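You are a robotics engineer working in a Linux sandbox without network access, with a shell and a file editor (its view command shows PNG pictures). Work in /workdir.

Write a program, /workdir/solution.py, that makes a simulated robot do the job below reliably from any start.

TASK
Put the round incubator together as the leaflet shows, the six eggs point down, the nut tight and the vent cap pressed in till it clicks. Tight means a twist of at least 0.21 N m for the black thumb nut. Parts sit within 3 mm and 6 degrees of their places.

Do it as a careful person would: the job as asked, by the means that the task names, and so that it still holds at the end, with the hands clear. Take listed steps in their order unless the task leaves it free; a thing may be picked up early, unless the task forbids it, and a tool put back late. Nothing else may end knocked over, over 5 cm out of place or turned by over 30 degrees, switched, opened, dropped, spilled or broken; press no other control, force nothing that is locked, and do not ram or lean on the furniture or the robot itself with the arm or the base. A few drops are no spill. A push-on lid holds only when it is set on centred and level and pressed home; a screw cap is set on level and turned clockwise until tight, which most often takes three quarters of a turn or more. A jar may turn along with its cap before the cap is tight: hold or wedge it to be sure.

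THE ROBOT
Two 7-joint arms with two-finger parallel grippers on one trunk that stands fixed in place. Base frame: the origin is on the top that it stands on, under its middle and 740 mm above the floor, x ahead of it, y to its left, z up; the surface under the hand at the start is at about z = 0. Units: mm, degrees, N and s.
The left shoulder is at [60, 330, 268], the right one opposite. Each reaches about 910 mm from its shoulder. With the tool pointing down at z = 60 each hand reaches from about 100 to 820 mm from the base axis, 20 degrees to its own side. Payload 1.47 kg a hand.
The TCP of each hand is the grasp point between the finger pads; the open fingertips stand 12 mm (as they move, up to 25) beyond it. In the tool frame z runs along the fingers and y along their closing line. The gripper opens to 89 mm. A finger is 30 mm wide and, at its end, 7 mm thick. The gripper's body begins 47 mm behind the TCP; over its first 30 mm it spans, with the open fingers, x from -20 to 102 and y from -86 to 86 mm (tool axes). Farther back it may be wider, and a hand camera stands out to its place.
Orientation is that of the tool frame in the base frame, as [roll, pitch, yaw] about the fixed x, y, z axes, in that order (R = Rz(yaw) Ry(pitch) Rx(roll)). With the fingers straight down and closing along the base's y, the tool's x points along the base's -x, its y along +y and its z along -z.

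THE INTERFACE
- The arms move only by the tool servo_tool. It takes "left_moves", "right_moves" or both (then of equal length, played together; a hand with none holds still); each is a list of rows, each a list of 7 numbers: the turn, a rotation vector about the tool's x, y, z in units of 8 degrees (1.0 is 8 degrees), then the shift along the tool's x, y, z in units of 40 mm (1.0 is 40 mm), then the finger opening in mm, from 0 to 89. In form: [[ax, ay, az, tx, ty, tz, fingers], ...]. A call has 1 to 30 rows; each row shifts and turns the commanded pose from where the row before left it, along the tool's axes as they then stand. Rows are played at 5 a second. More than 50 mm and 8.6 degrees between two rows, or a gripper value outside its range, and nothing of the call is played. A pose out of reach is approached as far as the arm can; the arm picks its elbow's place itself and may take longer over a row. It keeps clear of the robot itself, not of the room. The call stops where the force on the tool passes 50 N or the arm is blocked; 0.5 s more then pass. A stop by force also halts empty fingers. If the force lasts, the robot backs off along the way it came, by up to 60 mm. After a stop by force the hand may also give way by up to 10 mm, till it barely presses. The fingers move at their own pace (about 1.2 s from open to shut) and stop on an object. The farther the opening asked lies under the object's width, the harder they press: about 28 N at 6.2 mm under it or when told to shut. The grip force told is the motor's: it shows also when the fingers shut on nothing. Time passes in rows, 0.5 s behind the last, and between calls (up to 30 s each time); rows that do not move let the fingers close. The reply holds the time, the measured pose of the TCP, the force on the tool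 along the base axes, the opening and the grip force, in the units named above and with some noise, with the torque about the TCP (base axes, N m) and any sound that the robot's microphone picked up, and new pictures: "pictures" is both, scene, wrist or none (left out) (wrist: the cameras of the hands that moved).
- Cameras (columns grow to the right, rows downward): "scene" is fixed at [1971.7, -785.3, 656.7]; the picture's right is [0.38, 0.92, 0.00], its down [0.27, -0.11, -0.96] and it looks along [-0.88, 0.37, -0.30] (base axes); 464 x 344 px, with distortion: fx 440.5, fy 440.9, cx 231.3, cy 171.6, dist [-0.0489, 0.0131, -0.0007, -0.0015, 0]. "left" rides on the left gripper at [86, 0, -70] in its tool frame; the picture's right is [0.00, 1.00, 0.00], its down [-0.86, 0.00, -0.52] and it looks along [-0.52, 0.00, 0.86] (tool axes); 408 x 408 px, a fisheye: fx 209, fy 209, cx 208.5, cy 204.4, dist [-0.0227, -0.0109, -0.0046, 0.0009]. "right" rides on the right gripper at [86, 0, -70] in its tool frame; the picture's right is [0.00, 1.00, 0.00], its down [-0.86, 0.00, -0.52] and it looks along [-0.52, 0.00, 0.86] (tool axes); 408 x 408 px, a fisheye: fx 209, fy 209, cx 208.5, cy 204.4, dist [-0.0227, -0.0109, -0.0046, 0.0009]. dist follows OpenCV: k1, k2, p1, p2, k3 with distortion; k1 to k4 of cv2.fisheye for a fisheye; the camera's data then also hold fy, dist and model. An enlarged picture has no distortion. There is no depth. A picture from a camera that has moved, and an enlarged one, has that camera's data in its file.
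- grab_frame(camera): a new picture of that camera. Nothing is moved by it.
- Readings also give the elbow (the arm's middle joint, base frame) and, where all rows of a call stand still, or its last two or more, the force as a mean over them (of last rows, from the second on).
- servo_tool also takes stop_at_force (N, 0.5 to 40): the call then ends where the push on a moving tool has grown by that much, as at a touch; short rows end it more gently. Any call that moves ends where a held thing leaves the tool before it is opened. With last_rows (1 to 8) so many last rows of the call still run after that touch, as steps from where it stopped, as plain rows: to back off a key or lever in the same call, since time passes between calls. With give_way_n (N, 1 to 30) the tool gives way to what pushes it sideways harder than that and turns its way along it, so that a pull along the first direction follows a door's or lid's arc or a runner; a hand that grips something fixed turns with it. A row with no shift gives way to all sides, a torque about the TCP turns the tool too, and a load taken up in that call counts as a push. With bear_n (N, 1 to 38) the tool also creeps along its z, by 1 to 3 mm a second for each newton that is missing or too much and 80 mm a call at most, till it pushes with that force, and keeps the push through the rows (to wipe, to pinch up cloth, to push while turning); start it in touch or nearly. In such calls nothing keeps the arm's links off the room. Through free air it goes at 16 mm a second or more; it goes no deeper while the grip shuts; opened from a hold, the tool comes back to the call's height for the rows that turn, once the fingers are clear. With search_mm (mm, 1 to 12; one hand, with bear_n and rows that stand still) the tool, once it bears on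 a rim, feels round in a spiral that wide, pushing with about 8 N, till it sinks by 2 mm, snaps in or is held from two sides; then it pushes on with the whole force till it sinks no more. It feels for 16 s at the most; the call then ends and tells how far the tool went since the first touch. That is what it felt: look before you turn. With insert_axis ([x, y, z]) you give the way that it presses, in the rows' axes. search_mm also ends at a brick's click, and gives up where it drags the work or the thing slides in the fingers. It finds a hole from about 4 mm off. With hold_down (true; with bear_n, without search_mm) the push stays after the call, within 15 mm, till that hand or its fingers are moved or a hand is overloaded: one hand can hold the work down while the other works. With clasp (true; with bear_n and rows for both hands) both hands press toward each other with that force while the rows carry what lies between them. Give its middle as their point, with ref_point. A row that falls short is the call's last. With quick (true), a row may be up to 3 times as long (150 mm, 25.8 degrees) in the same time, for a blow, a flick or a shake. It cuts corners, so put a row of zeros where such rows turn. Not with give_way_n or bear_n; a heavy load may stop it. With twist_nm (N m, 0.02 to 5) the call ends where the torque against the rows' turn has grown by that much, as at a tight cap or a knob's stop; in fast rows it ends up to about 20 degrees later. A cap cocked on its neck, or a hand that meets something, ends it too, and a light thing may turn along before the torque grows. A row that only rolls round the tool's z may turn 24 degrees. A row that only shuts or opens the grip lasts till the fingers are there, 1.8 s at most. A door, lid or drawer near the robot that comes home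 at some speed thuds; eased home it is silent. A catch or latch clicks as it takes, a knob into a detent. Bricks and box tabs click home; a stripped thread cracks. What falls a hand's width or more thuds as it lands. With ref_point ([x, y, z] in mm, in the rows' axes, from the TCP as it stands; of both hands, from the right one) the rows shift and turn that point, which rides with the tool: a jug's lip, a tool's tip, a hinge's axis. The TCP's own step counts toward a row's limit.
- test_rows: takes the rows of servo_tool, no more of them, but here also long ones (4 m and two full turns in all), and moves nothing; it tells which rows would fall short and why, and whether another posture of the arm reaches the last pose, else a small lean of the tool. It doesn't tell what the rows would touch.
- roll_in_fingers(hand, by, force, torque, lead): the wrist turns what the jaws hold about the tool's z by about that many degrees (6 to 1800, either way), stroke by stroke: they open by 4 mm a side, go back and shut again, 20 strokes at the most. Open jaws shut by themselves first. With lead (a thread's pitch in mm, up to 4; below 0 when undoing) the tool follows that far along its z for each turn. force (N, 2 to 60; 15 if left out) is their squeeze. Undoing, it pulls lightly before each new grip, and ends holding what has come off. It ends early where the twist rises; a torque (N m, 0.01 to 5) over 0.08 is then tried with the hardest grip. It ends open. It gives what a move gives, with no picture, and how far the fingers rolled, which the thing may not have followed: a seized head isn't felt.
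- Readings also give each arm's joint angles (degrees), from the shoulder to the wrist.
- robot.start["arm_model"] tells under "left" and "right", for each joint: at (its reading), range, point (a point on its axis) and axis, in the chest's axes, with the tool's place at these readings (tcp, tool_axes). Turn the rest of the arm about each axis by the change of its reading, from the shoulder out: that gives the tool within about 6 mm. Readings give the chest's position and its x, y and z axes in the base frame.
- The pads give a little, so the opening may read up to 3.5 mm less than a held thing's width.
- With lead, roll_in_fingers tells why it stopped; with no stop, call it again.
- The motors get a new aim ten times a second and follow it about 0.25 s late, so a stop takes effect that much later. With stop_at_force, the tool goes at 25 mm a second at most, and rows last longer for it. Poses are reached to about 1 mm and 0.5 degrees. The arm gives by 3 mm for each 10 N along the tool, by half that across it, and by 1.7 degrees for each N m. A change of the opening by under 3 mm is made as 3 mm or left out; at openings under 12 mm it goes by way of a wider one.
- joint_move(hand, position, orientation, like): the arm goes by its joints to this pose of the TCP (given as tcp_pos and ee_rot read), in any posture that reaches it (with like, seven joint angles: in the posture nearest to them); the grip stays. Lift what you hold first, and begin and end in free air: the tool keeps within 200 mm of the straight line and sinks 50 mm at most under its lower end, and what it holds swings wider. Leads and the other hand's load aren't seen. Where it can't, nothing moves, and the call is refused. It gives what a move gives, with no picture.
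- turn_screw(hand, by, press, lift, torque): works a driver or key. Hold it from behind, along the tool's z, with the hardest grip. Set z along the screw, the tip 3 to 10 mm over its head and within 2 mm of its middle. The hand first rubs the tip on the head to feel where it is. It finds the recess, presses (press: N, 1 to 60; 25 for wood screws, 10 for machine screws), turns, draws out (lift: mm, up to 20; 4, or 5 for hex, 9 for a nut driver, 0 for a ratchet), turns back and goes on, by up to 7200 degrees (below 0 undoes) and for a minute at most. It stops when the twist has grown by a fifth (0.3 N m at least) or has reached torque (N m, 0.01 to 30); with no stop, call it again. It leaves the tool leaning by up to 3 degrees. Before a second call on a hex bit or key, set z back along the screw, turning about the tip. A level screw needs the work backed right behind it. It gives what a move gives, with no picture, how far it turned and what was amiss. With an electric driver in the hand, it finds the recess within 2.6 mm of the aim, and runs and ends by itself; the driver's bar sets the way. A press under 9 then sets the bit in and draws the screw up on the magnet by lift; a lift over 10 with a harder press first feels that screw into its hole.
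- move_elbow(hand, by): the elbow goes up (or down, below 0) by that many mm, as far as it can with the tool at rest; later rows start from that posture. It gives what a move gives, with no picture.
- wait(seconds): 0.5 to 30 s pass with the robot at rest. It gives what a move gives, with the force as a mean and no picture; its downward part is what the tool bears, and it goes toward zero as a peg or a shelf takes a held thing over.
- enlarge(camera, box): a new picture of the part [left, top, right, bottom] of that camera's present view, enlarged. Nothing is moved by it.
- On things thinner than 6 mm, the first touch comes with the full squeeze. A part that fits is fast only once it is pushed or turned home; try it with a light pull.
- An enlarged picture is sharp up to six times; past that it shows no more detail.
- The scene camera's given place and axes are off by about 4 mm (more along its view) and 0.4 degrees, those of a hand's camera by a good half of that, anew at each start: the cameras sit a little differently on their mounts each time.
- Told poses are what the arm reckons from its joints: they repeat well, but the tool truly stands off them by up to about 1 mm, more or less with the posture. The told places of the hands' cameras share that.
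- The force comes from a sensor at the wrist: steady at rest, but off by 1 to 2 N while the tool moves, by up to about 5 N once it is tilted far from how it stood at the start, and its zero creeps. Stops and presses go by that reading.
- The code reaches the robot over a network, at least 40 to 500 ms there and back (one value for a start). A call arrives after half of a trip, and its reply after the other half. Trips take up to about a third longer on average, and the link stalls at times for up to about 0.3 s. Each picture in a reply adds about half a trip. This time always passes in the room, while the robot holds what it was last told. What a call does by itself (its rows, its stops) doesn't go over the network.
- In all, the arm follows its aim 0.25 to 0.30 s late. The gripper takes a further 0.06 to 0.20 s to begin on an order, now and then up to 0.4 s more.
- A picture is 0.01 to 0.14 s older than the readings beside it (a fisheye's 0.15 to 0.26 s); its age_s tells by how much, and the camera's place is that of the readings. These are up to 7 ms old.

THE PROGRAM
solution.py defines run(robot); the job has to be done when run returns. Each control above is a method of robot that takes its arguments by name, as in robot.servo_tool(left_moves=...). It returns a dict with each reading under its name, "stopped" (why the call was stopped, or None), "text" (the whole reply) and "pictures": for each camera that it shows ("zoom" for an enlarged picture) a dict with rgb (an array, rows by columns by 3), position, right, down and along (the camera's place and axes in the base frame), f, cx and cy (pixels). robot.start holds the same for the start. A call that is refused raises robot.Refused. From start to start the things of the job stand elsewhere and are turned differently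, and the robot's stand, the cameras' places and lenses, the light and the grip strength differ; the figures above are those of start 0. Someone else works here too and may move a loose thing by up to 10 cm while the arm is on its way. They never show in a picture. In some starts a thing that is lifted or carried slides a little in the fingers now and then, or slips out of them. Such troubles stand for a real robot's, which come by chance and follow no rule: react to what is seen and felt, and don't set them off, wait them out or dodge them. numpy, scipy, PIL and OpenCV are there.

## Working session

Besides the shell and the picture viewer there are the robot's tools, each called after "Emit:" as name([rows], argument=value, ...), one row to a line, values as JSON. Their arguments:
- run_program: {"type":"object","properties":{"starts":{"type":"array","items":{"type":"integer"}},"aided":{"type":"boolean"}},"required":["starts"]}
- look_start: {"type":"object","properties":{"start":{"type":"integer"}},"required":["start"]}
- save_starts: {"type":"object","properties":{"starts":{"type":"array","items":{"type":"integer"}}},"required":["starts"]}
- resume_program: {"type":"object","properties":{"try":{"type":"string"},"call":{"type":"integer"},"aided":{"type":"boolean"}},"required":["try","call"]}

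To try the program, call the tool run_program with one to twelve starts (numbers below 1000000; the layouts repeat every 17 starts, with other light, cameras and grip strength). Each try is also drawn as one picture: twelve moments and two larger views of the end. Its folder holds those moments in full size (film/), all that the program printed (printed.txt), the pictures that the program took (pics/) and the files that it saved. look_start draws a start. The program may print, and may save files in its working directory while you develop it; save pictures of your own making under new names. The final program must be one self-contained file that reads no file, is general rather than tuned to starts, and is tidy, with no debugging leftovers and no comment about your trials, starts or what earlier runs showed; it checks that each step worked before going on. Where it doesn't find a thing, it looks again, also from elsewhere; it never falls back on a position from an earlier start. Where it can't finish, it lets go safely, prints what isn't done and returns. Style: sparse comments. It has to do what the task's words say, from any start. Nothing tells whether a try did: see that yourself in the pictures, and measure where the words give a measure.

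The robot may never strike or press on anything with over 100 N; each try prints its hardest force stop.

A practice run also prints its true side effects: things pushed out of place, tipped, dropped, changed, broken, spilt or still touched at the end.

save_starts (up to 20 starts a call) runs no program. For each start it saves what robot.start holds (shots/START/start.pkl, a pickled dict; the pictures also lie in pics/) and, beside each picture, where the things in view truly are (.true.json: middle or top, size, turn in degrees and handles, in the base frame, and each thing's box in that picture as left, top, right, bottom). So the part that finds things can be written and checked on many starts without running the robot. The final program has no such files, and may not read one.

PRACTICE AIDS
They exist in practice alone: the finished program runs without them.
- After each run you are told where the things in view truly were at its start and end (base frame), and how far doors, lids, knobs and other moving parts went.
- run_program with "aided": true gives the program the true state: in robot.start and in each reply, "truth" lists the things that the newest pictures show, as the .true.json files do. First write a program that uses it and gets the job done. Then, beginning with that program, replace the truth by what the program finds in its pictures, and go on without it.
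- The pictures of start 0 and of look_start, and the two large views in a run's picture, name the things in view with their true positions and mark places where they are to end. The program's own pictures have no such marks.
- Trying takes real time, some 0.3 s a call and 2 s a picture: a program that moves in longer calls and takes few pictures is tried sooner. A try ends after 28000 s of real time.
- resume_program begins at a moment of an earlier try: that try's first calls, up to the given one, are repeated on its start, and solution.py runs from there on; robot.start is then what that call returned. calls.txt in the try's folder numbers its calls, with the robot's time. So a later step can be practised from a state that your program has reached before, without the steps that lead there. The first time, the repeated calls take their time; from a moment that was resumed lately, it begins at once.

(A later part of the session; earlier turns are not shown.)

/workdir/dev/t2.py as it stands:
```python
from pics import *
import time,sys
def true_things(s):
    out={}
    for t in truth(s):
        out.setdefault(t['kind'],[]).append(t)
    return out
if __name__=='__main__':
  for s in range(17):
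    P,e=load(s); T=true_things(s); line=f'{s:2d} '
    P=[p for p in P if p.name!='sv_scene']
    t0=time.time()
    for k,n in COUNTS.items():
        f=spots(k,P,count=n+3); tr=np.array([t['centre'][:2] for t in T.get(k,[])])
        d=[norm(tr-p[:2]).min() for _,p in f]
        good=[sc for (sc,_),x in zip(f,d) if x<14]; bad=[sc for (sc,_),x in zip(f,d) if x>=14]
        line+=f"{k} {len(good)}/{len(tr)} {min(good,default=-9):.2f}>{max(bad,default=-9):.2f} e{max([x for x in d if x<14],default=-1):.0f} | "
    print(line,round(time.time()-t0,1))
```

```bash
cd /workdir && cat src/90_job.py; cat dev/dbg.py dev/build.sh dev/ed.py
```

```text
# ---------------------------------------------------------------- the job

OUTLOOKS = ((20, 310, 0), (62, 295, 0), (50, 400, 0), (35, 520, 15), (26, 640, 35), PARKED)
NUT_HOME = 76       # the nut's height when it is run down
TIGHT = 0.32        # N m, with a margin for the noise in the readings


class Job:
    def __init__(self, robot):
        self.rig = Rig(robot)
        self.bench = Bench(self.rig)
        self.parked = set()
        self.load = None            # the working hand and the thing that it holds
        self.held = None            # that thing's pose in the tool frame
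        self.missed = None          # a hand and a thing that it did not find in its place

    # Getting about with empty hands

    def rise(self, hand):
        rig, tool, obstacles = self.rig, self.rig.tool(hand), self.bench.obstacles(hand)
        if tool[2, 3] < 100:
            rig.go(hand, max((upward(tool, 60), backward(tool, 60)),
                             key=lambda end: obstacles.tool_room(gripper_balls(rig.opening[hand]), end)), within=12)
            tool = rig.tool(hand)
        if tool[2, 3] < HIGH - 15:
            way = way_up(rig.arms[hand], obstacles, rig.joints(hand), tool, rig.opening[hand])
            rig.go(hand, way[0] if way and self.bench.things else upward(tool, HIGH - tool[2, 3]), within=12)

    def park(self, hand):
        if hand not in self.parked:
            self.rise(hand)
            target = outlook(self.rig.arms[hand], *PARKED)
            self.rig.swing(hand, target, self.rig.arms[hand].posture(target))
            self.parked.add(hand)

    def arrive(self, hand, entry, joints):
        self.park(HANDS[hand == "left"])
        self.rise(hand)
        self.parked.discard(hand)
        self.rig.swing(hand, entry, joints)

    def approach(self, hand, hover, entry, opening, onward=()):
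        """Goes to a pose over the table, straight if it is near and else by the entry, provided that it can go onward."""
        rig, obstacles = self.rig, self.bench.obstacles(hand)
        path = spaced([rig.tool(hand), hover], 12)
        if (hand in self.parked or len(path) > 16 or obstacles.tool_room(gripper_balls(opening), path).min() < 8
                or passable(rig.arms[hand], obstacles, rig.joints(hand), path) is None):
            self.arrive(hand, *entry)
        if not rig.can_follow(hand, [hover, *onward]):
            raise Trouble(f"the {hand} arm cannot go the planned way")
        rig.opening[hand] = opening
        rig.go(hand, hover)

    def make_room(self):
        for hand in HANDS:
            self.rise(hand)
        for hand in ("right", "left", "right"):
            with suppress(Trouble):
                self.park(hand)
        if len(self.parked) < 2:
            raise Trouble("the arms could not be parked")

    # Looking

    def survey(self):
        pictures = []
        for hand, view in product(HANDS, OUTLOOKS):
            target = outlook(self.rig.arms[hand], *view)
            self.arrive(hand, target, self.rig.arms[hand].posture(target))
            self.rig.grip(hand, 89)
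            pictures.append(self.rig.frame(hand))
        return pictures

    def calibrate(self, hand):
        """Finds how the camera sits on the hand, from three sides of the base."""
        rig, base, arm = self.rig, self.bench.base, self.rig.arms[hand]
        ahead, obstacles, pictures = bearing(base.pose[:3, 3] - arm.shoulder), self.bench.obstacles(hand), []
        for side in (-105, 0, 105):
            for lean, height in product((0, 12, 24), (140, 180)):
                hover = (shift(*base.middle) @ turn(*polar(lean, ahead - 90)) @ pointing_down(ahead + side)
                         @ shift(-20, 0, -height))
                if obstacles.tool_room(gripper_balls(89), hover) < 15 or strain(arm, hover[None])[0] > 25:
                    continue
                joints = arm.posture(hover)
                entry = joints is not None and way_up(arm, obstacles, joints, hover, 89)
                if entry:
                    self.approach(hand, hover, entry, 89)
                    pictures += [rig.frame(hand), rig.zoom(hand, apply(base.pose, (0, 0, 30)), 75)]
                    break
        if len(pictures) < 4:
            raise Trouble(f"the {hand} hand cannot look at the base")
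        loose = freedoms(4, 4, 0.4, yaw=3)
        fit(base, pictures, loose, (10, 7, 5, 3, 2), "teal", calibrate=True)
        if fit(base, pictures, loose, (1.5, 1, 0.7, 0.7), calibrate=True) < 0.5:
            raise Trouble("the base is not where it was seen")

    def get_bearings(self):
        self.make_room()
        pictures = self.survey()
        self.bench.take_stock(pictures)
        if not self.bench.named("base"):
            raise Trouble("the base was not found")
        for hand in HANDS[::-1]:
            self.calibrate(hand)
        self.bench.base.seat = np.eye(4)
        self.bench.things.append(Thing("stud", self.bench.base.pose, np.eye(4)))
        self.bench.refine(pictures)

    def close_up(self, hand, thing, centre=None):
        """An enlarged view of a thing, or of its part around a centre."""
        radius = thing.kind.radius + 26
        picture = self.rig.zoom(hand, *((thing.middle, radius) if centre is None else (centre, min(radius, 80))))
        picture.blockers = self.bench.blockers(thing)
        return picture

    def miss(self, hand, thing):
        self.missed = hand, thing
        raise Trouble(f"the {thing.name} is not where it was expected")

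    def locate(self, hand, thing):
        """Finds out from nearby how and where exactly a loose thing lies."""
        trial = copy(thing)
        if examine(trial, [self.close_up(hand, thing)], *self.bench.level_of(thing)) < 0.55:
            self.miss(hand, thing)
        thing.pose = trial.pose

    def measure(self, hand, thing, centre=None, lean=0):
        """The exact pose of a thing that should be within a few millimetres of its place."""
        picture = self.close_up(hand, thing, centre)
        freedom = freedoms(2, 2, 0.6, lean, lean, bool(thing.kind.turns), pivot=thing.middle - thing.pose[:3, 3])
        trials = [copy(thing), copy(thing)]
        search(trials[1], [picture], 8, 1)
        met, trial = max(((fit(trial, [picture], freedom), trial) for trial in trials), key=lambda pair: pair[0])
        if met < 0.5:
            self.miss(hand, thing)
        return trial.pose

    def find_again(self, hand, thing):
        """Looks for a thing that is not where it was, first around the hand, then all over the table."""
        bench = self.bench
        if thing.seat is not None:
            thing = bench.mounted("base", "carousel", "dome")[-1]
        others = [other for other in bench.things if other is not thing and (thing.seat is None or other.seat is None)]
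        level = 0 if thing.seat is None else thing.seat[2, 3]
        if not self.load:
            self.rise(hand)
        for looker in (hand, HANDS[hand == "left"]):
            view = self.rig.frame(looker).without(bench.stand)
            for score, place in spots(thing.name, [view], bench.table, others, (*thing.pose[:2, 3], level), 190, 3):
                trial = Thing(thing.name, pose(thing.pose[:3, :3] if thing.kind.turns else np.eye(3), place))
                if score > 0.4 and match(trial, [view], turned=True) > 0.3:
                    picture = self.rig.zoom(looker, trial.middle, trial.kind.radius + 26)
                    if examine(trial, [picture], *bench.level_of(trial)) > 0.45:
                        if gap(thing.pose, trial.pose) > 5:
                            thing.refused = []
                        thing.pose = trial.pose
                        if thing.seat is not None:
                            bench.follow(thing)
                        return
        if thing.seat is not None:
            raise Trouble("the base was not found again")
        bench.take_stock(self.survey())

    def check_guide(self, hand, thing, goal):
        """Measures anew where the base stands, by the part that takes the thing."""
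        (guide,) = self.bench.mounted(GUIDES[thing.name])
        centre = goal[:3, 3] + polar(thing.kind.radius, heading_of(self.rig.tool(hand)), 10)
        guide.pose = self.measure(hand, guide, guide.middle if guide.name == "stud" else centre)
        self.bench.follow(guide)

    def check_hold(self):
        """Measures how the thing sits between the fingers."""
        hand, thing = self.load
        tool = self.rig.tool(hand)
        thing.pose = tool @ self.held
        picture = self.close_up(hand, thing)
        yaw, pivot = 2 * bool(thing.kind.turns), thing.middle - thing.pose[:3, 3]
        steady, slid = copy(thing), copy(thing)
        met = fit(steady, [picture], freedoms(1, 1, 0.6, 0, 0.5, yaw, tool, pivot))
        if met < 0.75:
            search(slid, [picture], 15, 1.5, range(-16, 17, 8), tool @ turn(x=90))
            slid_met = fit(slid, [picture], freedoms(3, 1, 3, 0, 6, yaw, tool, pivot), (3, 2.5, 2, 1.5, 1, 0.7, 0.7))
            if slid_met > met + 0.06:
                steady, met = slid, slid_met
        if met < 0.4:
            raise Trouble(f"the {thing.name} does not sit in the fingers as it should")
        thing.pose, self.held = steady.pose, inverse(tool) @ steady.pose

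    # Handling

    def take(self, plan):
        """Grips the plan's thing; gives False where it does not lie as the plan assumed."""
        rig, thing, hand, kind = self.rig, plan.thing, plan.hand, plan.thing.kind
        grip = thing.pose @ plan.grasp
        thing.refused.append((hand, grip))
        self.approach(hand, backward(grip, BACK_OFF), plan.entry, kind.opening, [grip, *plan.path, plan.goal @ plan.grasp])
        self.locate(hand, thing)
        if differ(grip, thing.pose @ plan.grasp, 5, 8):
            thing.refused.pop()
            return False
        grip = thing.pose @ plan.grasp
        rig.go(hand, backward(grip, BACK_OFF - 25))
        rig.move(hand, grip, stride=5, stop_at_force=5)
        thing.pose = self.measure(hand, thing)
        if differ(rig.tool(hand), thing.pose @ plan.grasp, 3.5, 10):
            raise Trouble(f"the fingers did not get around the {thing.name}")
        self.load, self.held = (hand, thing), inverse(rig.tool(hand)) @ thing.pose
        self.held[1, 3] -= apply(self.held, kind.middle)[1]
        if abs(rig.grip(hand, kind.width - kind.squeeze) - kind.width + 0.5) > 3 or not rig.gripping(hand):
            self.let_go()
            raise Trouble(f"the fingers did not close on the {thing.name}")
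        return True

    def lower(self, goal, lead):
        """Sets the held thing down at the goal."""
        (hand, thing), rig = self.load, self.rig
        target, force = goal @ inverse(self.held), 3 if thing.name == "egg" else 5
        rig.go(hand, upward(target, rig.tool(hand)[2, 3] - target[2, 3]), within=1.5)
        if not rig.move(hand, upward(target, lead + 4), stride=5, stop_at_force=force)["stopped"]:
            rig.go(hand, upward(target, lead + 4), within=0.5)
            rig.move(hand, upward(target, -4), stride=3, stop_at_force=force)

    def height_over(self, goal):
        """How far the held thing is above its goal."""
        hand, thing = self.load
        if not self.rig.gripping(hand):
            raise Trouble(f"the {thing.name} slipped out")
        thing.pose = self.rig.tool(hand) @ self.held
        return thing.pose[2, 3] - goal[2, 3]

    def feel_in(self, goal):
        """Feels around for the guide on whose rim the held thing has come to rest."""
        (hand, thing), rig = self.load, self.rig
        rig.call("servo_tool", **{f"{hand}_moves": rig.rows(hand, [rig.tool(hand)] * 3)}, bear_n=8, search_mm=3.5,
                 insert_axis=(-rig.tool(hand)[2, :3]).tolist())
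        if 2 < self.height_over(goal) < thing.kind.lead:
            rig.move(hand, upward(rig.tool(hand), -thing.kind.lead), stride=3, stop_at_force=3)

    def let_go(self):
        hand, thing = self.load
        self.rig.grip(hand, thing.kind.release)
        self.load = None

    def deliver(self, plan):
        rig, bench, thing, hand = self.rig, self.bench, plan.thing, plan.hand
        path, touches = plan.path, 0
        for _ in range(7):
            seat = inverse(bench.base.pose) @ plan.goal
            rig.go(hand, *path, stride=30)
            self.check_hold()
            if plan.final:
                try:
                    self.check_guide(hand, thing, plan.goal)
                except Trouble:
                    self.find_again(*self.missed)
            goal = bench.base.pose @ seat if plan.final else plan.goal
            if self.missed or differ(plan.goal @ plan.grasp, goal @ inverse(self.held), 6, 6):
                plan, self.missed = bench.plan_onward(hand, thing, AIMS if plan.final else AIMS[1:]), None
                path = plan.path
                continue
            plan.goal, path = goal, [rig.tool(hand)]
            self.lower(goal, thing.kind.lead if plan.final else 2)
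            if plan.final and touches and thing.name != "egg" and 2 < self.height_over(goal) < thing.kind.lead + 3:
                self.feel_in(goal)
            if self.height_over(goal) < (2 if plan.final else 5):
                break
            path.insert(0, upward(rig.tool(hand), path[0][2, 3] - rig.tool(hand)[2, 3]))
            touches += 1
        else:
            raise Trouble(f"the {thing.name} did not go in")
        self.let_go()
        thing.pose, thing.refused = shift(*(thing.pose - goal)[:2, 3]) @ goal, []
        rig.go(hand, upward(rig.tool(hand), BACK_OFF))
        found = self.measure(hand, thing, lean=5)
        if plan.final:
            if differ(found, thing.pose, 4, 7):
                self.miss(hand, thing)
            thing.seat = seat

    def recover(self):
        """Sets down what is still held, and looks for what went missing."""
        if self.load:
            (hand, thing), rig = self.load, self.rig
            thing.pose = rig.tool(hand) @ self.held
            with suppress(Trouble):
                if rig.gripping(hand):
                    self.deliver(self.bench.plan_onward(hand, thing, AIMS[1:]))
            if self.load:
                if rig.gripping(hand):
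                    rig.move(hand, upward(rig.tool(hand), -rig.tool(hand)[2, 3]), stride=5, stop_at_force=3)
                self.missed = self.load
                self.let_go()
        if self.missed:
            missed, self.missed = self.missed, None
            self.find_again(*missed)

    # The steps

    def mount(self, name):
        """Makes one move towards having all parts of a kind in their places; gives whether they are."""
        loose = [thing for thing in self.bench.named(name) if thing.seat is None]
        if loose:
            plan = self.bench.plan(loose)
            if self.take(plan):
                self.deliver(plan)
        else:
            self.bench.take_stock(self.survey())
        return len(self.bench.mounted(name)) == COUNTS[name]

    def hover_over(self, thing, height, opening):
        """Brings the handier hand upright over a mounted thing; gives it and its pose at a height in that thing's frame."""
        choices = []
        for (hand, arm), side in product(self.rig.arms.items(), (-30, 0, -60, 30, -90, 60)):
            tool = shift(*apply(thing.pose, (0, 0, height))) @ pointing_down(bearing(thing.pose[:3, 3] - arm.shoulder) + side)
            choices.append((strain(arm, tool[None])[0] + 2 * (hand in self.parked), hand, tool))
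        for _, hand, tool in sorted(choices, key=lambda choice: choice[0]):
            approach = way_in(self.rig.arms[hand], self.bench.obstacles(hand), tool, opening)
            if approach:
                self.approach(hand, upward(tool, 45), approach[1], opening, [tool])
                thing.pose = self.measure(hand, thing)
                return hand, shift(*apply(thing.pose, (0, 0, height))) @ pose(tool[:3, :3])
        raise Trouble(f"no hand can get over the {thing.name}")

    def tighten(self, name):
        rig, (nut,) = self.rig, self.bench.mounted(name)
        height, opening = nut.kind.tips[0] + fingertip(nut.kind.width), nut.kind.width + 12
        hand, grip = self.hover_over(nut, height, opening)
        if rig.move(hand, grip, stride=5, stop_at_force=5)["stopped"]:
            raise Trouble("the fingers did not get around the nut")
        for _ in range(8):
            stiff = rig.call("roll_in_fingers", hand=hand, by=720, force=20, torque=0.28, lead=1.0)["stopped"]
            nut.seat = shift(z=np.clip(rig.tool(hand)[2, 3] - height, NUT_HOME, nut.seat[2, 3]))
            self.bench.follow(self.bench.base)
            if stiff and nut.seat[2, 3] < NUT_HOME + 2:
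                break
        else:
            raise Trouble("the nut does not run down")
        rig.grip(hand, 0)
        twists = [0]
        while len(twists) < 6 or (len(twists) < 12 and sorted(twists)[-2] < TIGHT):
            rig.move(hand, rig.tool(hand) @ turn(z=6), twirl=1.6)
            twists.append(rig.read(hand, "ft_torque")[2])
        rig.grip(hand, opening)
        rig.go(hand, upward(rig.tool(hand), BACK_OFF))
        print(np.round(twists, 2))
        return sorted(twists)[-2] >= TIGHT

    def press_home(self, name):
        rig, (cap,) = self.rig, self.bench.mounted(name)
        hand, top = self.hover_over(cap, 26 + fingertip(0), 0)
        rig.go(hand, upward(top, 12), within=0.6)
        rest = rig.read(hand, "wrist_force")
        rig.move(hand, upward(top, -5), stride=3, stop_at_force=4)
        heard = None
        for _ in range(14):
            force = rig.read(hand, "wrist_force") - rest
            if heard or force[2] > 44:
                break
            step = np.r_[0.12 * force[:2], -2.5]
            rows = [[0.0] * 3 + (rig.tool(hand)[:3, :3].T @ step / 120).tolist() + [0.0]] * 3
            heard = rig.call("servo_tool", **{f"{hand}_moves": rows}).get("heard")
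        rig.move(hand, upward(rig.tool(hand), 80))
        if not heard:
            raise Trouble("the cap did not click")
        return True

    def persist(self, tries, action, *arguments):
        """Repeats an action until it is done, and recovers from what goes wrong on the way."""
        for _ in range(tries):
            try:
                self.recover()
                if action(*arguments):
                    return True
            except Trouble as trouble:
                print(trouble)
        return False

    def assemble(self):
        """Takes the leaflet's steps in order; gives those that are not done."""
        steps = [("find the base", 3, lambda _: self.get_bearings() or True, "base"),
                 ("put the pots in", 20, self.mount, "pot"),
                 ("put the carousel on", 10, self.mount, "carousel"),
                 ("put the nut on", 10, self.mount, "nut"),
                 ("tighten the nut", 3, self.tighten, "nut"),
                 ("put the eggs in", 36, self.mount, "egg"),
                 ("put the dome on", 10, self.mount, "dome"),
                 ("put the cap in", 10, self.mount, "cap"),
                 ("press the cap home", 3, self.press_home, "cap")]
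        while steps and self.persist(*steps[0][1:]):
            steps.pop(0)
        return [step[0] for step in steps]


def run(robot):
    job = Job(robot)
    undone = job.assemble()
    job.missed = None
    for action in (job.recover, job.make_room):
        with suppress(Trouble):
            action()
    print("Not done: " + "; ".join(undone) if undone else "The incubator is put together.")


# ---- practice-only logging
import pickle as _pk, time as _time, traceback as _tb
np.set_printoptions(precision=2, suppress=True, linewidth=220, legacy='1.25')
_LOG = open('log.txt', 'w'); _S = dict(n=0, truth={}, t=0, pic=0)
def _log(*a): print(f"{_S['t']:6.1f} #{_S['n']}", *a, file=_LOG, flush=True)
def _ps(m): return f"{m[:3,3].round(1)} tilt {tilt_of(m):.1f} yaw {bearing(m[:,0]):.1f}"
def _wrap(cls, name, after):
    old = getattr(cls, name)
    def new(self, *a, **k):
        try: r = old(self, *a, **k)
        except Trouble as e:
            if not hasattr(e, 'logged'): _log('!!', name, e)
            e.logged = 1; raise
        after(self, r, *a, **k); return r
    setattr(cls, name, new)
def _call(self, r, control, **k):
    _S['n'] += 1; _S['t'] = r.get('t', _S['t'])
    if r.get('stopped') or r.get('heard'): _log('   ', control, {x: y for x, y in k.items() if 'moves' not in x}, 'stopped:', str(r.get('stopped')).split('; the commanded')[0].replace('the force on the tool changed by as much as was asked', 'touch'), 'heard:', r.get('heard'))
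    if 'fall short' in r.get('text', ''): _log('    test', r['text'][:200])
    for cam, p in (r.get('pictures') or {}).items():
        _S['pic'] += 1
        d = dict(p, hand=k.get('camera'), name=f"{_S['n']:04d}", state={x: y for x, y in self.readings.items() if x not in ('pictures', 'text', 'arm_model')})
        _pk.dump(d, open(f"p{_S['n']:04d}.pkl", 'wb'))
    for t in r.get('truth') or ():
        seen = _S['truth'].setdefault(t['name'], [])
        key = (np.array(t['centre']), t['tilt'])
        if not any(norm(key[0] - c) < 2.5 and abs(key[1] - a) < 2 for c, a in seen):
            if _S['pic'] > 12: _log('      truth', t['name'], t['centre'], 'tilt', t['tilt'], 'yaw', t['yaw'])
            seen.append(key)
_wrap(Rig, 'call', _call)
_fit = fit
def fit(thing, pictures, *a, **k):
    m = _fit(thing, pictures, *a, **k); _S['met'] = m; _S.setdefault('mets', []).append(m); return m
_examine = examine
def examine(thing, pictures, *a):
    before = thing.pose; m = _examine(thing, pictures, *a)
    if len(pictures) < 4: _log('  examine', thing.name, round(m, 2), _ps(thing.pose), 'moved', (thing.pose - before)[:3, 3])
    return m
_wrap(Bench, 'take_stock', lambda s, r, *a: _log('stock', [(t.name, t.pose[:2, 3].round().tolist(), round(tilt_of(t.pose))) for t in s.things], s.stand and _ps(s.stand.pose)))
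_wrap(Bench, 'plan', lambda s, p, *a: _log('PLAN', p.thing.name, p.hand, _ps(p.thing.pose), 'lean', round(float(lean_of(p.thing.pose @ p.grasp))), 'heading', round(heading_of(p.thing.pose @ p.grasp)), '->', _ps(p.goal), 'final' if p.final else 'relay'))
_wrap(Job, 'calibrate', lambda s, r, h: _log('calibrate', h, round(_S['met'], 2), s.rig.eyes[h].mount, _ps(s.bench.base.pose)))
_wrap(Job, 'take', lambda s, r, p: _log('  take', r, s.rig.width(p.hand), s.rig.read(p.hand, 'grip_force')))
_me = Job.measure
def _measure(s, hand, thing, *a, **k):
    _S['mets'] = []
    try: r = _me(s, hand, thing, *a, **k)
    except Trouble: _log('  measure FAILED', thing.name, np.array(_S['mets'])); raise
    _log('  measure', thing.name, np.array(_S['mets']), _ps(r), 'moved', (r - thing.pose)[:3, 3]); return r
Job.measure = _measure
_hold = Job.check_hold
def _check_hold(s):
    hand, thing = s.load; before = s.held; _S['mets'] = []
    try: _hold(s)
    finally: _log('  hold', np.array(_S['mets']), np.r_[apply(s.held, thing.kind.middle) - apply(before, thing.kind.middle), rotation_vector(s.held @ inverse(before))], 'width', s.rig.width(hand))
Job.check_hold = _check_hold
_wrap(Job, 'lower', lambda s, r, g, *a: _log('  lower', (s.rig.tool(s.load[0]) @ s.held - g)[:3, 3], s.rig.read(s.load[0], 'wrist_force')))
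_wrap(Job, 'feel_in', lambda s, r, g, *a: _log('  feel_in', (s.rig.tool(s.load[0]) @ s.held - g)[:3, 3], s.rig.read(s.load[0], 'wrist_force')))
_wrap(Job, 'tighten', lambda s, r, *a: _log('  tighten', r))
_wrap(Job, 'press_home', lambda s, r, *a: _log('  pressed'))
_wrap(Job, 'find_again', lambda s, r, h, t: _log('  find_again', t.name, _ps(t.pose)))
_wrap(Job, 'mount', lambda *a: 0)
_wrap(Job, 'recover', lambda *a: 0)
_wrap(Bench, 'plan_onward', lambda s, p, *a: _log('  ONWARD', _ps(p.goal), 'final' if p.final else 'relay'))
_cu = Job.close_up
def _close_up(s, hand, thing, *a):
    p = _cu(s, hand, thing, *a)
    _pk.dump(dict(name=thing.name, pose=thing.pose, why='/'.join(f.name for f in _tb.extract_stack()[-6:-1] if f.name[0] != '_' and f.name != 'new'), things=[(t.name, t.pose, t.seat) for t in s.bench.things], mount=s.rig.eyes[hand].mount), open(f"c{_S['n']:04d}.pkl", 'wb'))
    return p
Job.close_up = _close_up
_run = run
def run(robot):
    _pk.dump(dict(robot.start), open('start.pkl', 'wb'))
    t0 = _time.time()
    try: _run(robot)
    except Exception: _log(_tb.format_exc()); print(_tb.format_exc()[-300:])
    _log('END real', round(_time.time() - t0))
_wrap(Bench, 'refine', lambda s, r, *a: _log('refined', [(t.name, t.pose[:2, 3].round().tolist(), round(tilt_of(t.pose))) for t in s.things], s.stand and _ps(s.stand.pose)))
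#!/bin/bash
# usage: build.sh [extra files]  -> solution.py
cd /workdir; cat src/[1-9]*.py "$@" > solution.py
def sub(f,a,b,n=1):
    f='/workdir/'+f; s=open(f).read(); assert s.count(a)>=1,(f,a); open(f,'w').write(s.replace(a,b) if n==0 else s.replace(a,b,n))
def cut(f,a,b,new):
    f='/workdir/'+f; s=open(f).read(); i=s.index(a); j=s.index(b,i) if b else len(s); open(f,'w').write(s[:i]+new+s[j:])
```

```bash
cd /workdir && cat dev/rp.py dev/a6.py; ls dev runs | head -150; cat dev/t8.py
```

```text
"""replay helpers for runs with dbg logging"""
from pics import *
import re,sys
class Run:
    def __init__(s,d):
        s.d=d if d.startswith('/') else '/workdir/runs/'+d
        s.start=pickle.load(open(s.d+'/start.pkl','rb')); s.arms={h:Arm(s.start['arm_model'][h],s.start) for h in HANDS}
        s.eyes={h:Eye() for h in('left','right','scene')}; s.log=open(s.d+'/log.txt').read()
        for h,m in re.findall(r'calibrate (\w+) [\d.]+ \[([^\]]*)\]',s.log): s.eyes[h].mount=np.array(m.split(),float)
        s.nums=sorted(int(f[-8:-4]) for f in glob.glob(s.d+'/p[0-9]*.pkl'))
        for n in s.nums[:12]:
            p=s.pic(n)
            if p.wide: p.learn_cast()
    def raw(s,n): return pickle.load(open(f'{s.d}/p{n:04d}.pkl','rb'))
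    def pic(s,n):
        v=s.raw(n); st=v['state']; h=v['hand']
        if v.get('dist') is not None: return mkpic(v,s.eyes,s.arms)
        p=Picture(v,s.eyes[h],tool_of(st,h)); p.name=v['name']; p.hide_gripper(tool_of(st,h),st[h+'_gripper_width']); return p
    def truth(s,n,name=None): return [t for t in s.raw(n)['state'].get('truth',[]) if name is None or name in t['name']]
def ctx(R,n):
    c=pickle.load(open(f'{R.d}/c{n:04d}.pkl','rb')); c['things']=[Thing(a,b,s) for a,b,s in c['things']]; return c
def cases(R):
    out=[]
    for f in sorted(glob.glob(R.d+'/c[0-9]*.pkl')):
        n=int(f[-8:-4]); c=ctx(R,n); c['n']=n; out.append(c)
    return out
NAMES={v:k for k,v in SHORT.items()}
def true_thing(R,n,name,near):
    L=[t for t in R.truth(n) if t['name']==NAMES[name]]
    if not L: return None
    t=min(L,key=lambda t:norm(np.array(t['centre'])-near[:3,3])); c=np.array(t['centre'],float)
    h={'pot':12.5,'egg':27.2,'carousel':17,'nut':9,'dome':47.5,'cap':13,'base':46}[name]
    if name=='base': return Thing(name,shift(*(c[:2]-polar(8,t['yaw']-90)[:2]))@turn(z=t['yaw']-90)),t
    return Thing(name,shift(*c)@turn(z=t['yaw'])@shift(z=-h)),t
def sheet(items,cols=4,size=480,out='/tmp/a.png'):
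    ims=[]
    for p,things,label in items:
        im=overlay(p,things); cv2.putText(im,label,(8,30),0,1.0,(0,255,0),2); ims.append(im)
    grid(ims,cols,size,out)
from rp import *
items=[]
def cpic(R,c):
    p=R.pic(c['n']); p.eye=Eye(c['mount'],p.eye.casts); t=min([x for x in c['things'] if x.name==c['name']],key=lambda x:norm(x.pose[:3,3]-c['pose'][:3,3]))
    b=Bench(None); b.things=c['things']; t.pose=c['pose']; p.blockers=b.blockers(t); return p,t
if __name__=='__main__':
  for d,ns in (('020_start0',(101,139,192,200,215,224,246,283,311,320,430,437)),):
    R=Run(d)
    for n in ns:
        if n==101: p=R.pic(102); t=Thing('base',shift(369.2,-61.8)@turn(z=-90.3)); c=dict(name='base',why='cal')
        else: c=ctx(R,n); c['n']=n; p,t=cpic(R,c)
        m=fit(t,[p],freedoms(2,2,1,yaw=1),(3,2,1.5,1,.7))
        items.append((p,[t],f"{d[-1]} {n} {c['name']} {m:.2f}"))
  sheet(items,4,500)
dev:
a1.py
a2.py
a3.py
a4.py
a5.py
a6.py
b1.py
b2.py
b3.py
b4.py
b5.py
b6.py
build.sh
c1.py
data.py
dbg.py
e1.py
e10.py
e11.py
e2.py
e3.py
e4.py
e5.py
e6.py
e7.py
e8.py
e9.py
ed.py
explib.py
lib.py
m1.py
m2.py
m3.py
m4.py
m5.py
meas.py
mont.py
pics.py
rp.py
t1.py
t10.py
t2.py
t3.py
t4.py
t5.py
t6.py
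t7.py
t8.py
t9.py

runs:
002_start1
003_start12
004_start12
005_start12
006_start4
007_start4
008_start4
009_start4
010_start4
011_start4
012_start4
013_start1
013_start11
013_start6
015_start0
015_start1
015_start10
015_start11
015_start12
015_start2
015_start3
015_start5
015_start6
015_start7
015_start8
015_start9
016_start13
016_start14
016_start15
016_start16
016_start4
017_start4
017_start8
018_start8
019_start8
020_start0
020_start12
020_start2
020_start3
020_start4
020_start8
021_start2
022_start2
023_start0
023_start5
023_start7
023_start9
from pics import *
import time,sys
from t2 import true_things
class FakeRig:
    def __init__(s,st): s.arms={h:Arm(st['arm_model'][h],st) for h in HANDS}
def bench_of(s):
    P,e=load(s); T=true_things(s); st=pickle.load(open(RUNS[s]+'/start.pkl','rb'))
    P=[p for p in P if p.name!='sv_scene' and p.name[-1] not in '01']
    b=Bench(FakeRig(st)); b.table=Table(P); b.stand=find_stand(P,b.table)
    for k,L in T.items():
        for t in L:
            if k=='leaflet': continue
            c=np.array(t['centre'],float)
            if k=='base': p=shift(*(c[:2]-polar(8,t['yaw']-90)[:2]))@turn(z=t['yaw']-90)
            elif t['tilt']>5: p=shift(*c)@turn(z={1:135,12:60}.get(s,0))@turn(y=t['tilt'])@shift(z=-27.5)
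            else: p=shift(*c[:2],max(0,t['foot_top_z'][0]))@turn(z=t['yaw'])
            b.things.append(Thing(k,p))
    return b
if __name__=='__main__':
  for s in map(int,sys.argv[1:]):
    b=bench_of(s); line=f'{s}: '; t0=time.time()
    for k in SEATS:
        n=0
        while (loose:=[t for t in b.named(k) if t.seat is None]) and n<12:
            n+=1; t1=time.time()
            try: p=b.plan(loose)
            except Trouble as e:
                line+=f'[FAIL {k} {[t.pose[:2,3].round() for t in loose]} {time.time()-t1:.0f}s] '
                for t in loose: b.things.remove(t)
                break
            t=p.thing; tool=t.pose@p.grasp
            line+=f"{k[:3]}{p.hand[0].upper()}{np.sign(tool[2,0])*lean_of(tool):.0f}{'' if p.final else '>'+str(p.goal[:2,3].round())}{'(%ds)'%(time.time()-t1) if time.time()-t1>2 else ''} "
            t.pose=p.goal
            if p.final: t.seat=inverse(b.base.pose)@p.goal
    print(line,round(time.time()-t0))
```

```bash
cd /workdir && for s in 0 5 7; do echo == $s; grep -E "take|PLAN egg" runs/023_start$s/log.txt | head -40 | cut -c1-170; done
```

```text
== 0
 118.7 #76   take True 41.6 16.1
 151.6 #98   take True 41.9 16.2
 181.8 #116   take False 60.1 0.0
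 191.7 #123   take True 40.3 16.4
 225.2 #144   take True 29.7 27.2
 258.7 #165   take True 30.7 26.9
 460.6 #192 PLAN egg right [ 803.  -110.4   -0.1] tilt 0.0 yaw 0.0 lean 24 heading 15 -> [392.4 -95.5  45.6] tilt 0.0 yaw 15.3 final
 475.6 #202   take True 40.3 15.4
 501.0 #220 PLAN egg right [240.7  19.4   0. ] tilt 0.0 yaw 45.0 lean 0 heading 60 -> [363.1 -45.4  45.6] tilt 0.0 yaw 30.3 final
 510.6 #227   take True 40.3 18.1
 532.6 #245 PLAN egg right [239.3 -99.9   0. ] tilt 0.0 yaw 30.0 lean 0 heading 45 -> [363.1 -45.4  45.6] tilt 0.0 yaw 30.3 final
 541.8 #252   take True 40.3 17.8
 561.6 #268 PLAN egg right [240.  -99.9   0. ] tilt 0.0 yaw 30.0 lean 0 heading 45 -> [363.1 -45.4  45.6] tilt 0.0 yaw 30.3 final
 570.8 #275   take True 40.3 17.8
 593.5 #293 PLAN egg right [239.5 -99.9   0. ] tilt 0.0 yaw 30.0 lean 0 heading 45 -> [363.1 -45.4  45.6] tilt 0.0 yaw 30.3 final
 602.3 #300   take True 40.3 18.2
 624.0 #318 PLAN egg right [239.4 -99.7   0. ] tilt 0.0 yaw 30.0 lean 0 heading 45 -> [363.1 -45.4  45.6] tilt 0.0 yaw 30.3 final
 633.0 #325   take True 40.3 17.9
 655.4 #343 PLAN egg right [ 240.5 -100.2    0. ] tilt 0.0 yaw 30.0 lean 0 heading 45 -> [363.1 -45.4  45.6] tilt 0.0 yaw 30.3 final
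 664.1 #350   take True 40.3 18.3
 685.9 #368 PLAN egg right [240.1 -98.9   0. ] tilt 0.0 yaw 30.0 lean 0 heading 45 -> [363.1 -45.4  45.6] tilt 0.0 yaw 30.3 final
 695.1 #375   take True 40.3 17.8
 716.8 #393 PLAN egg right [ 239.9 -101.1    0. ] tilt 0.0 yaw 30.0 lean 0 heading 45 -> [363.1 -45.4  45.6] tilt 0.0 yaw 30.3 final
 726.1 #400   take True 40.3 15.1
 745.6 #416 PLAN egg right [ 240.3 -100.     0. ] tilt 0.0 yaw 30.0 lean 0 heading 45 -> [363.1 -45.4  45.6] tilt 0.0 yaw 30.3 final
 754.2 #423   take True 40.3 18.5
 807.7 #467 PLAN egg right [ 517.9 -272.7   -0.9] tilt 0.0 yaw 0.0 lean 0 heading 0 -> [392.4 -95.5  45.6] tilt 0.0 yaw 30.3 final
 823.4 #475   take True 41.2 17.6
 845.6 #493 PLAN egg right [ 300.9 -200.     0. ] tilt 0.0 yaw 30.0 lean 0 heading 30 -> [392.4 -95.5  45.6] tilt 0.0 yaw 30.3 final
 854.7 #500   take True 40.3 18.0
 876.6 #518 PLAN egg right [ 300.4 -199.8    0. ] tilt 0.0 yaw 30.0 lean 0 heading 30 -> [392.4 -95.5  45.6] tilt 0.0 yaw 30.3 final
 885.5 #525   take True 40.3 18.5
 907.2 #543 PLAN egg right [ 300.8 -199.5    0. ] tilt 0.0 yaw 30.0 lean 0 heading 30 -> [392.4 -95.5  45.6] tilt 0.0 yaw 30.3 final
 917.4 #550   take True 40.3 16.2
 939.5 #568 PLAN egg right [ 300.  -199.5    0. ] tilt 0.0 yaw 30.0 lean 0 heading 30 -> [392.4 -95.5  45.6] tilt 0.0 yaw 30.3 final
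 948.2 #575   take True 40.3 17.4
 970.1 #593 PLAN egg right [ 300.  -199.4    0. ] tilt 0.0 yaw 30.0 lean 0 heading 30 -> [392.4 -95.5  45.6] tilt 0.0 yaw 30.3 final
 979.9 #600   take True 40.3 18.1
1001.9 #618 PLAN egg right [ 299.5 -199.7    0. ] tilt 0.0 yaw 30.0 lean 0 heading 30 -> [392.4 -95.5  45.6] tilt 0.0 yaw 30.3 final
1011.7 #625   take True 40.3 15.4
== 5
 128.5 #78   take True 42.0 20.1
 163.3 #99   take True 41.5 20.0
 199.4 #120   take True 41.5 20.5
 234.6 #141   take True 29.5 20.8
 256.9 #155   take True 29.5 20.7
 277.7 #169   take True 29.5 20.5
 317.9 #195   take True 29.5 20.5
 368.8 #225   take True 30.0 19.8
 406.6 #250   take True 30.7 20.2
 613.2 #278 PLAN egg left [475.5 277.7  -0.5] tilt 0.0 yaw 0.0 lean 0 heading 0 -> [449.6  95.6  45.3] tilt 0.0 yaw -29.9 final
 633.6 #287   take True 41.5 4.8
 639.7 #292 PLAN egg left [403.6 292.1  -0.4] tilt 0.0 yaw 0.0 lean 0 heading 45 -> [449.6  95.6  45.3] tilt 0.0 yaw -74.9 final
 657.9 #300   take True 40.8 4.2
 665.4 #306 PLAN egg left [224.7 338.6  -0.4] tilt 0.0 yaw 0.0 lean 24 heading 0 -> [449.6  95.6  45.3] tilt 0.0 yaw -29.9 final
 679.0 #314   take True 41.5 5.1
 710.4 #335 PLAN egg right [459.3 -95.8  -0.7] tilt 0.0 yaw 0.0 lean 0 heading 45 -> [450.   -4.8  45.4] tilt 0.0 yaw 0.4 final
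 734.1 #345   take True 41.5 4.5
 751.1 #357 PLAN egg left [305.1 131.7   4.4] tilt 5.5 yaw 0.2 lean 0 heading -45 -> [538.9  47.   44.9] tilt 0.0 yaw 15.7 final
 769.9 #368 !! take the fingers did not close on the egg
 769.9 #368 PLAN egg right [303.9 129.1   2.8] tilt 0.8 yaw 0.2 lean 0 heading 60 -> [538.9  47.   44.9] tilt 0.0 yaw -14.3 final
 789.8 #379   take True 41.5 4.6
 808.0 #391 PLAN egg left [131.9 141.5  -0.7] tilt 0.0 yaw 0.0 lean 12 heading -75 -> [423.   45.3  44.9] tilt 0.0 yaw -29.3 final
 828.7 #402 !! take the fingers did not close on the egg
 828.7 #402 PLAN egg left [129.  141.3  -1.1] tilt 0.0 yaw 0.0 lean 12 heading -30 -> [509.4  96.6  44.9] tilt 0.0 yaw 15.7 final
 832.9 #406 !! take the egg is not where it was expected
 836.4 #409 PLAN egg left [145.4 152.6  18.2] tilt 84.0 yaw 15.7 lean 24 heading -74 -> [219.6 221.   18.2] tilt 84.0 yaw 45.7 relay
 852.4 #418 !! take the fingers did not close on the egg
 852.4 #418 PLAN egg right [149.5 150.5  16.9] tilt 84.0 yaw 21.6 lean 0 heading -248 -> [196.1 212.9  18.2] tilt 84.0 yaw -8.4 relay
 862.7 #423 !! take the right arm cannot go the planned way
 862.7 #423 PLAN egg right [149.5 150.5  16.9] tilt 84.0 yaw 21.6 lean 0 heading -68 -> [210.7 265.1  18.2] tilt 84.0 yaw 156.6 relay
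 868.2 #425 !! take the right arm cannot go the planned way
 868.2 #425 PLAN egg left [149.5 150.5  16.9] tilt 84.0 yaw 21.6 lean 24 heading -68 -> [216.4 218.1  18.2] tilt 84.0 yaw 36.6 relay
 887.4 #435 !! take the fingers did not close on the egg
 887.4 #435 PLAN egg right [148.  150.5  16.9] tilt 84.0 yaw 21.6 lean 42 heading -248 -> [196.1 212.9  18.2] tilt 84.0 yaw -8.4 relay
 913.9 #447 !! take the fingers did not close on the egg
 913.9 #447 PLAN egg right [143.2 153.   17.9] tilt 84.0 yaw 13.7 lean 0 heading -256 -> [192.4 213.7  18.2] tilt 84.0 yaw -16.3 relay
 921.0 #451 !! take the right arm cannot go the planned way
 921.0 #451 PLAN egg left [143.2 153.   17.9] tilt 84.0 yaw 13.7 lean 18 heading -76 -> [266.6 233.5  18.2] tilt 84.0 yaw 13.7 relay
 939.8 #461 !! take the fingers did not close on the egg
 939.8 #461 PLAN egg right [146.  151.   18.3] tilt 84.0 yaw 20.9 lean 30 heading -69 -> [216.1 217.9  18.2] tilt 84.0 yaw 35.9 relay
== 7
 123.5 #78   take True 41.6 19.9
 156.9 #99   take True 42.1 20.2
 190.5 #120   take True 41.1 20.1
 226.6 #141   take True 29.6 20.6
 261.9 #162   take True 30.7 20.0
 296.9 #187   take True 30.7 20.7
 511.8 #218 PLAN egg left [340.5 221.9  -1.1] tilt 0.0 yaw 0.0 lean 0 heading -15 -> [351.2  94.   43.7] tilt 0.0 yaw -14.8 final
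 524.1 #226 !! take the fingers did not close on the egg
 524.1 #226 PLAN egg left [339.  221.7  -3.2] tilt 0.0 yaw 0.0 lean 0 heading -60 -> [351.2  94.   43.7] tilt 0.0 yaw 15.2 final
 535.3 #234 !! take the fingers did not close on the egg
 535.3 #234 PLAN egg right [338.8 221.7  -3.1] tilt 0.0 yaw 0.0 lean 0 heading 60 -> [351.5  -6.4  43.7] tilt 0.0 yaw 0.2 final
 558.3 #245   take True 41.6 4.8
 575.7 #257 PLAN egg left [500.  211.4  -0.9] tilt 0.0 yaw 0.0 lean 0 heading -15 -> [350.5  96.1  43.5] tilt 0.0 yaw -15.6 final
 593.8 #267   take True 41.6 4.2
 659.6 #319 PLAN egg right [ 442.  -122.2   -0.7] tilt 0.0 yaw 0.0 lean 0 heading 30 -> [437.8  43.8  43.3] tilt 0.0 yaw 14.4 final
 683.7 #328 !! take the fingers did not close on the egg
 683.7 #328 PLAN egg left [ 441.  -122.5   -2.4] tilt 0.0 yaw 0.0 lean 0 heading -45 -> [351.3  94.9  43.3] tilt 0.0 yaw -0.6 final
 707.3 #339   take True 41.6 4.6
 764.9 #388 PLAN egg left [ 63.1 183.8  -0.6] tilt 0.0 yaw 0.0 lean 24 heading -75 -> [351.5  95.   43.2] tilt 0.0 yaw -0.6 final
 781.4 #396 !! take the fingers did not get around the egg
 781.4 #396 PLAN egg left [ 61.9 184.2  -2.6] tilt 0.0 yaw 0.0 lean 24 heading -120 -> [351.5  95.   43.2] tilt 0.0 yaw 14.4 final
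 799.5 #407 !! take the fingers did not close on the egg
 799.5 #407 PLAN egg right [ 62.9 184.4  -2.6] tilt 0.0 yaw 0.0 lean 0 heading -225 -> [322.   45.1  43.2] tilt 0.0 yaw -0.6 final
 810.3 #412 !! take the right arm cannot go the planned way
 810.3 #412 PLAN egg left [ 62.9 184.4  -2.6] tilt 0.0 yaw 0.0 lean 24 heading 60 -> [351.5  95.   43.2] tilt 0.0 yaw -90.6 final
 833.4 #422 !! take the fingers did not close on the egg
 833.4 #422 PLAN egg right [ 62.9 183.9  -2.6] tilt 0.0 yaw 0.0 lean 0 heading -45 -> [408.4  -6.   43.2] tilt 0.0 yaw 29.4 final
 845.4 #427 !! take the right arm cannot go the planned way
 845.4 #427 PLAN egg left [ 62.9 183.9  -2.6] tilt 0.0 yaw 0.0 lean 24 heading -60 -> [351.5  95.   43.2] tilt 0.0 yaw 14.4 final
 863.9 #437 !! take the fingers did not close on the egg
 863.9 #437 PLAN egg right [ 62.4 183.8  -2.7] tilt 0.0 yaw 0.0 lean 12 heading 75 -> [351.5  95.   43.2] tilt 0.0 yaw -0.6 final
 873.7 #442 !! take the right arm cannot go the planned way
 873.7 #442 PLAN egg right [ 62.4 183.8  -2.7] tilt 0.0 yaw 0.0 lean 12 heading -15 -> [438.   43.9  43.2] tilt 0.0 yaw 59.4 final
 877.5 #444 !! take the right arm cannot go the planned way
 877.5 #444 PLAN egg right [ 62.4 183.8  -2.7] tilt 0.0 yaw 0.0 lean 12 heading -195 -> [322.   45.1  43.2] tilt 0.0 yaw -15.6 final
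 882.8 #446 !! take the right arm cannot go the planned way
 882.8 #446 PLAN egg left [ 62.4 183.8  -2.7] tilt 0.0 yaw 0.0 lean 24 heading -105 -> [351.5  95.   43.2] tilt 0.0 yaw -0.6 final
 899.6 #455   take True 41.6 4.5
 913.3 #466 PLAN egg left [226.2 243.3  -1.1] tilt 0.0 yaw 0.0 lean 12 heading -30 -> [351.7  95.7  43.4] tilt 0.0 yaw -0.6 final
 929.4 #475 !! take the fingers did not close on the egg
```

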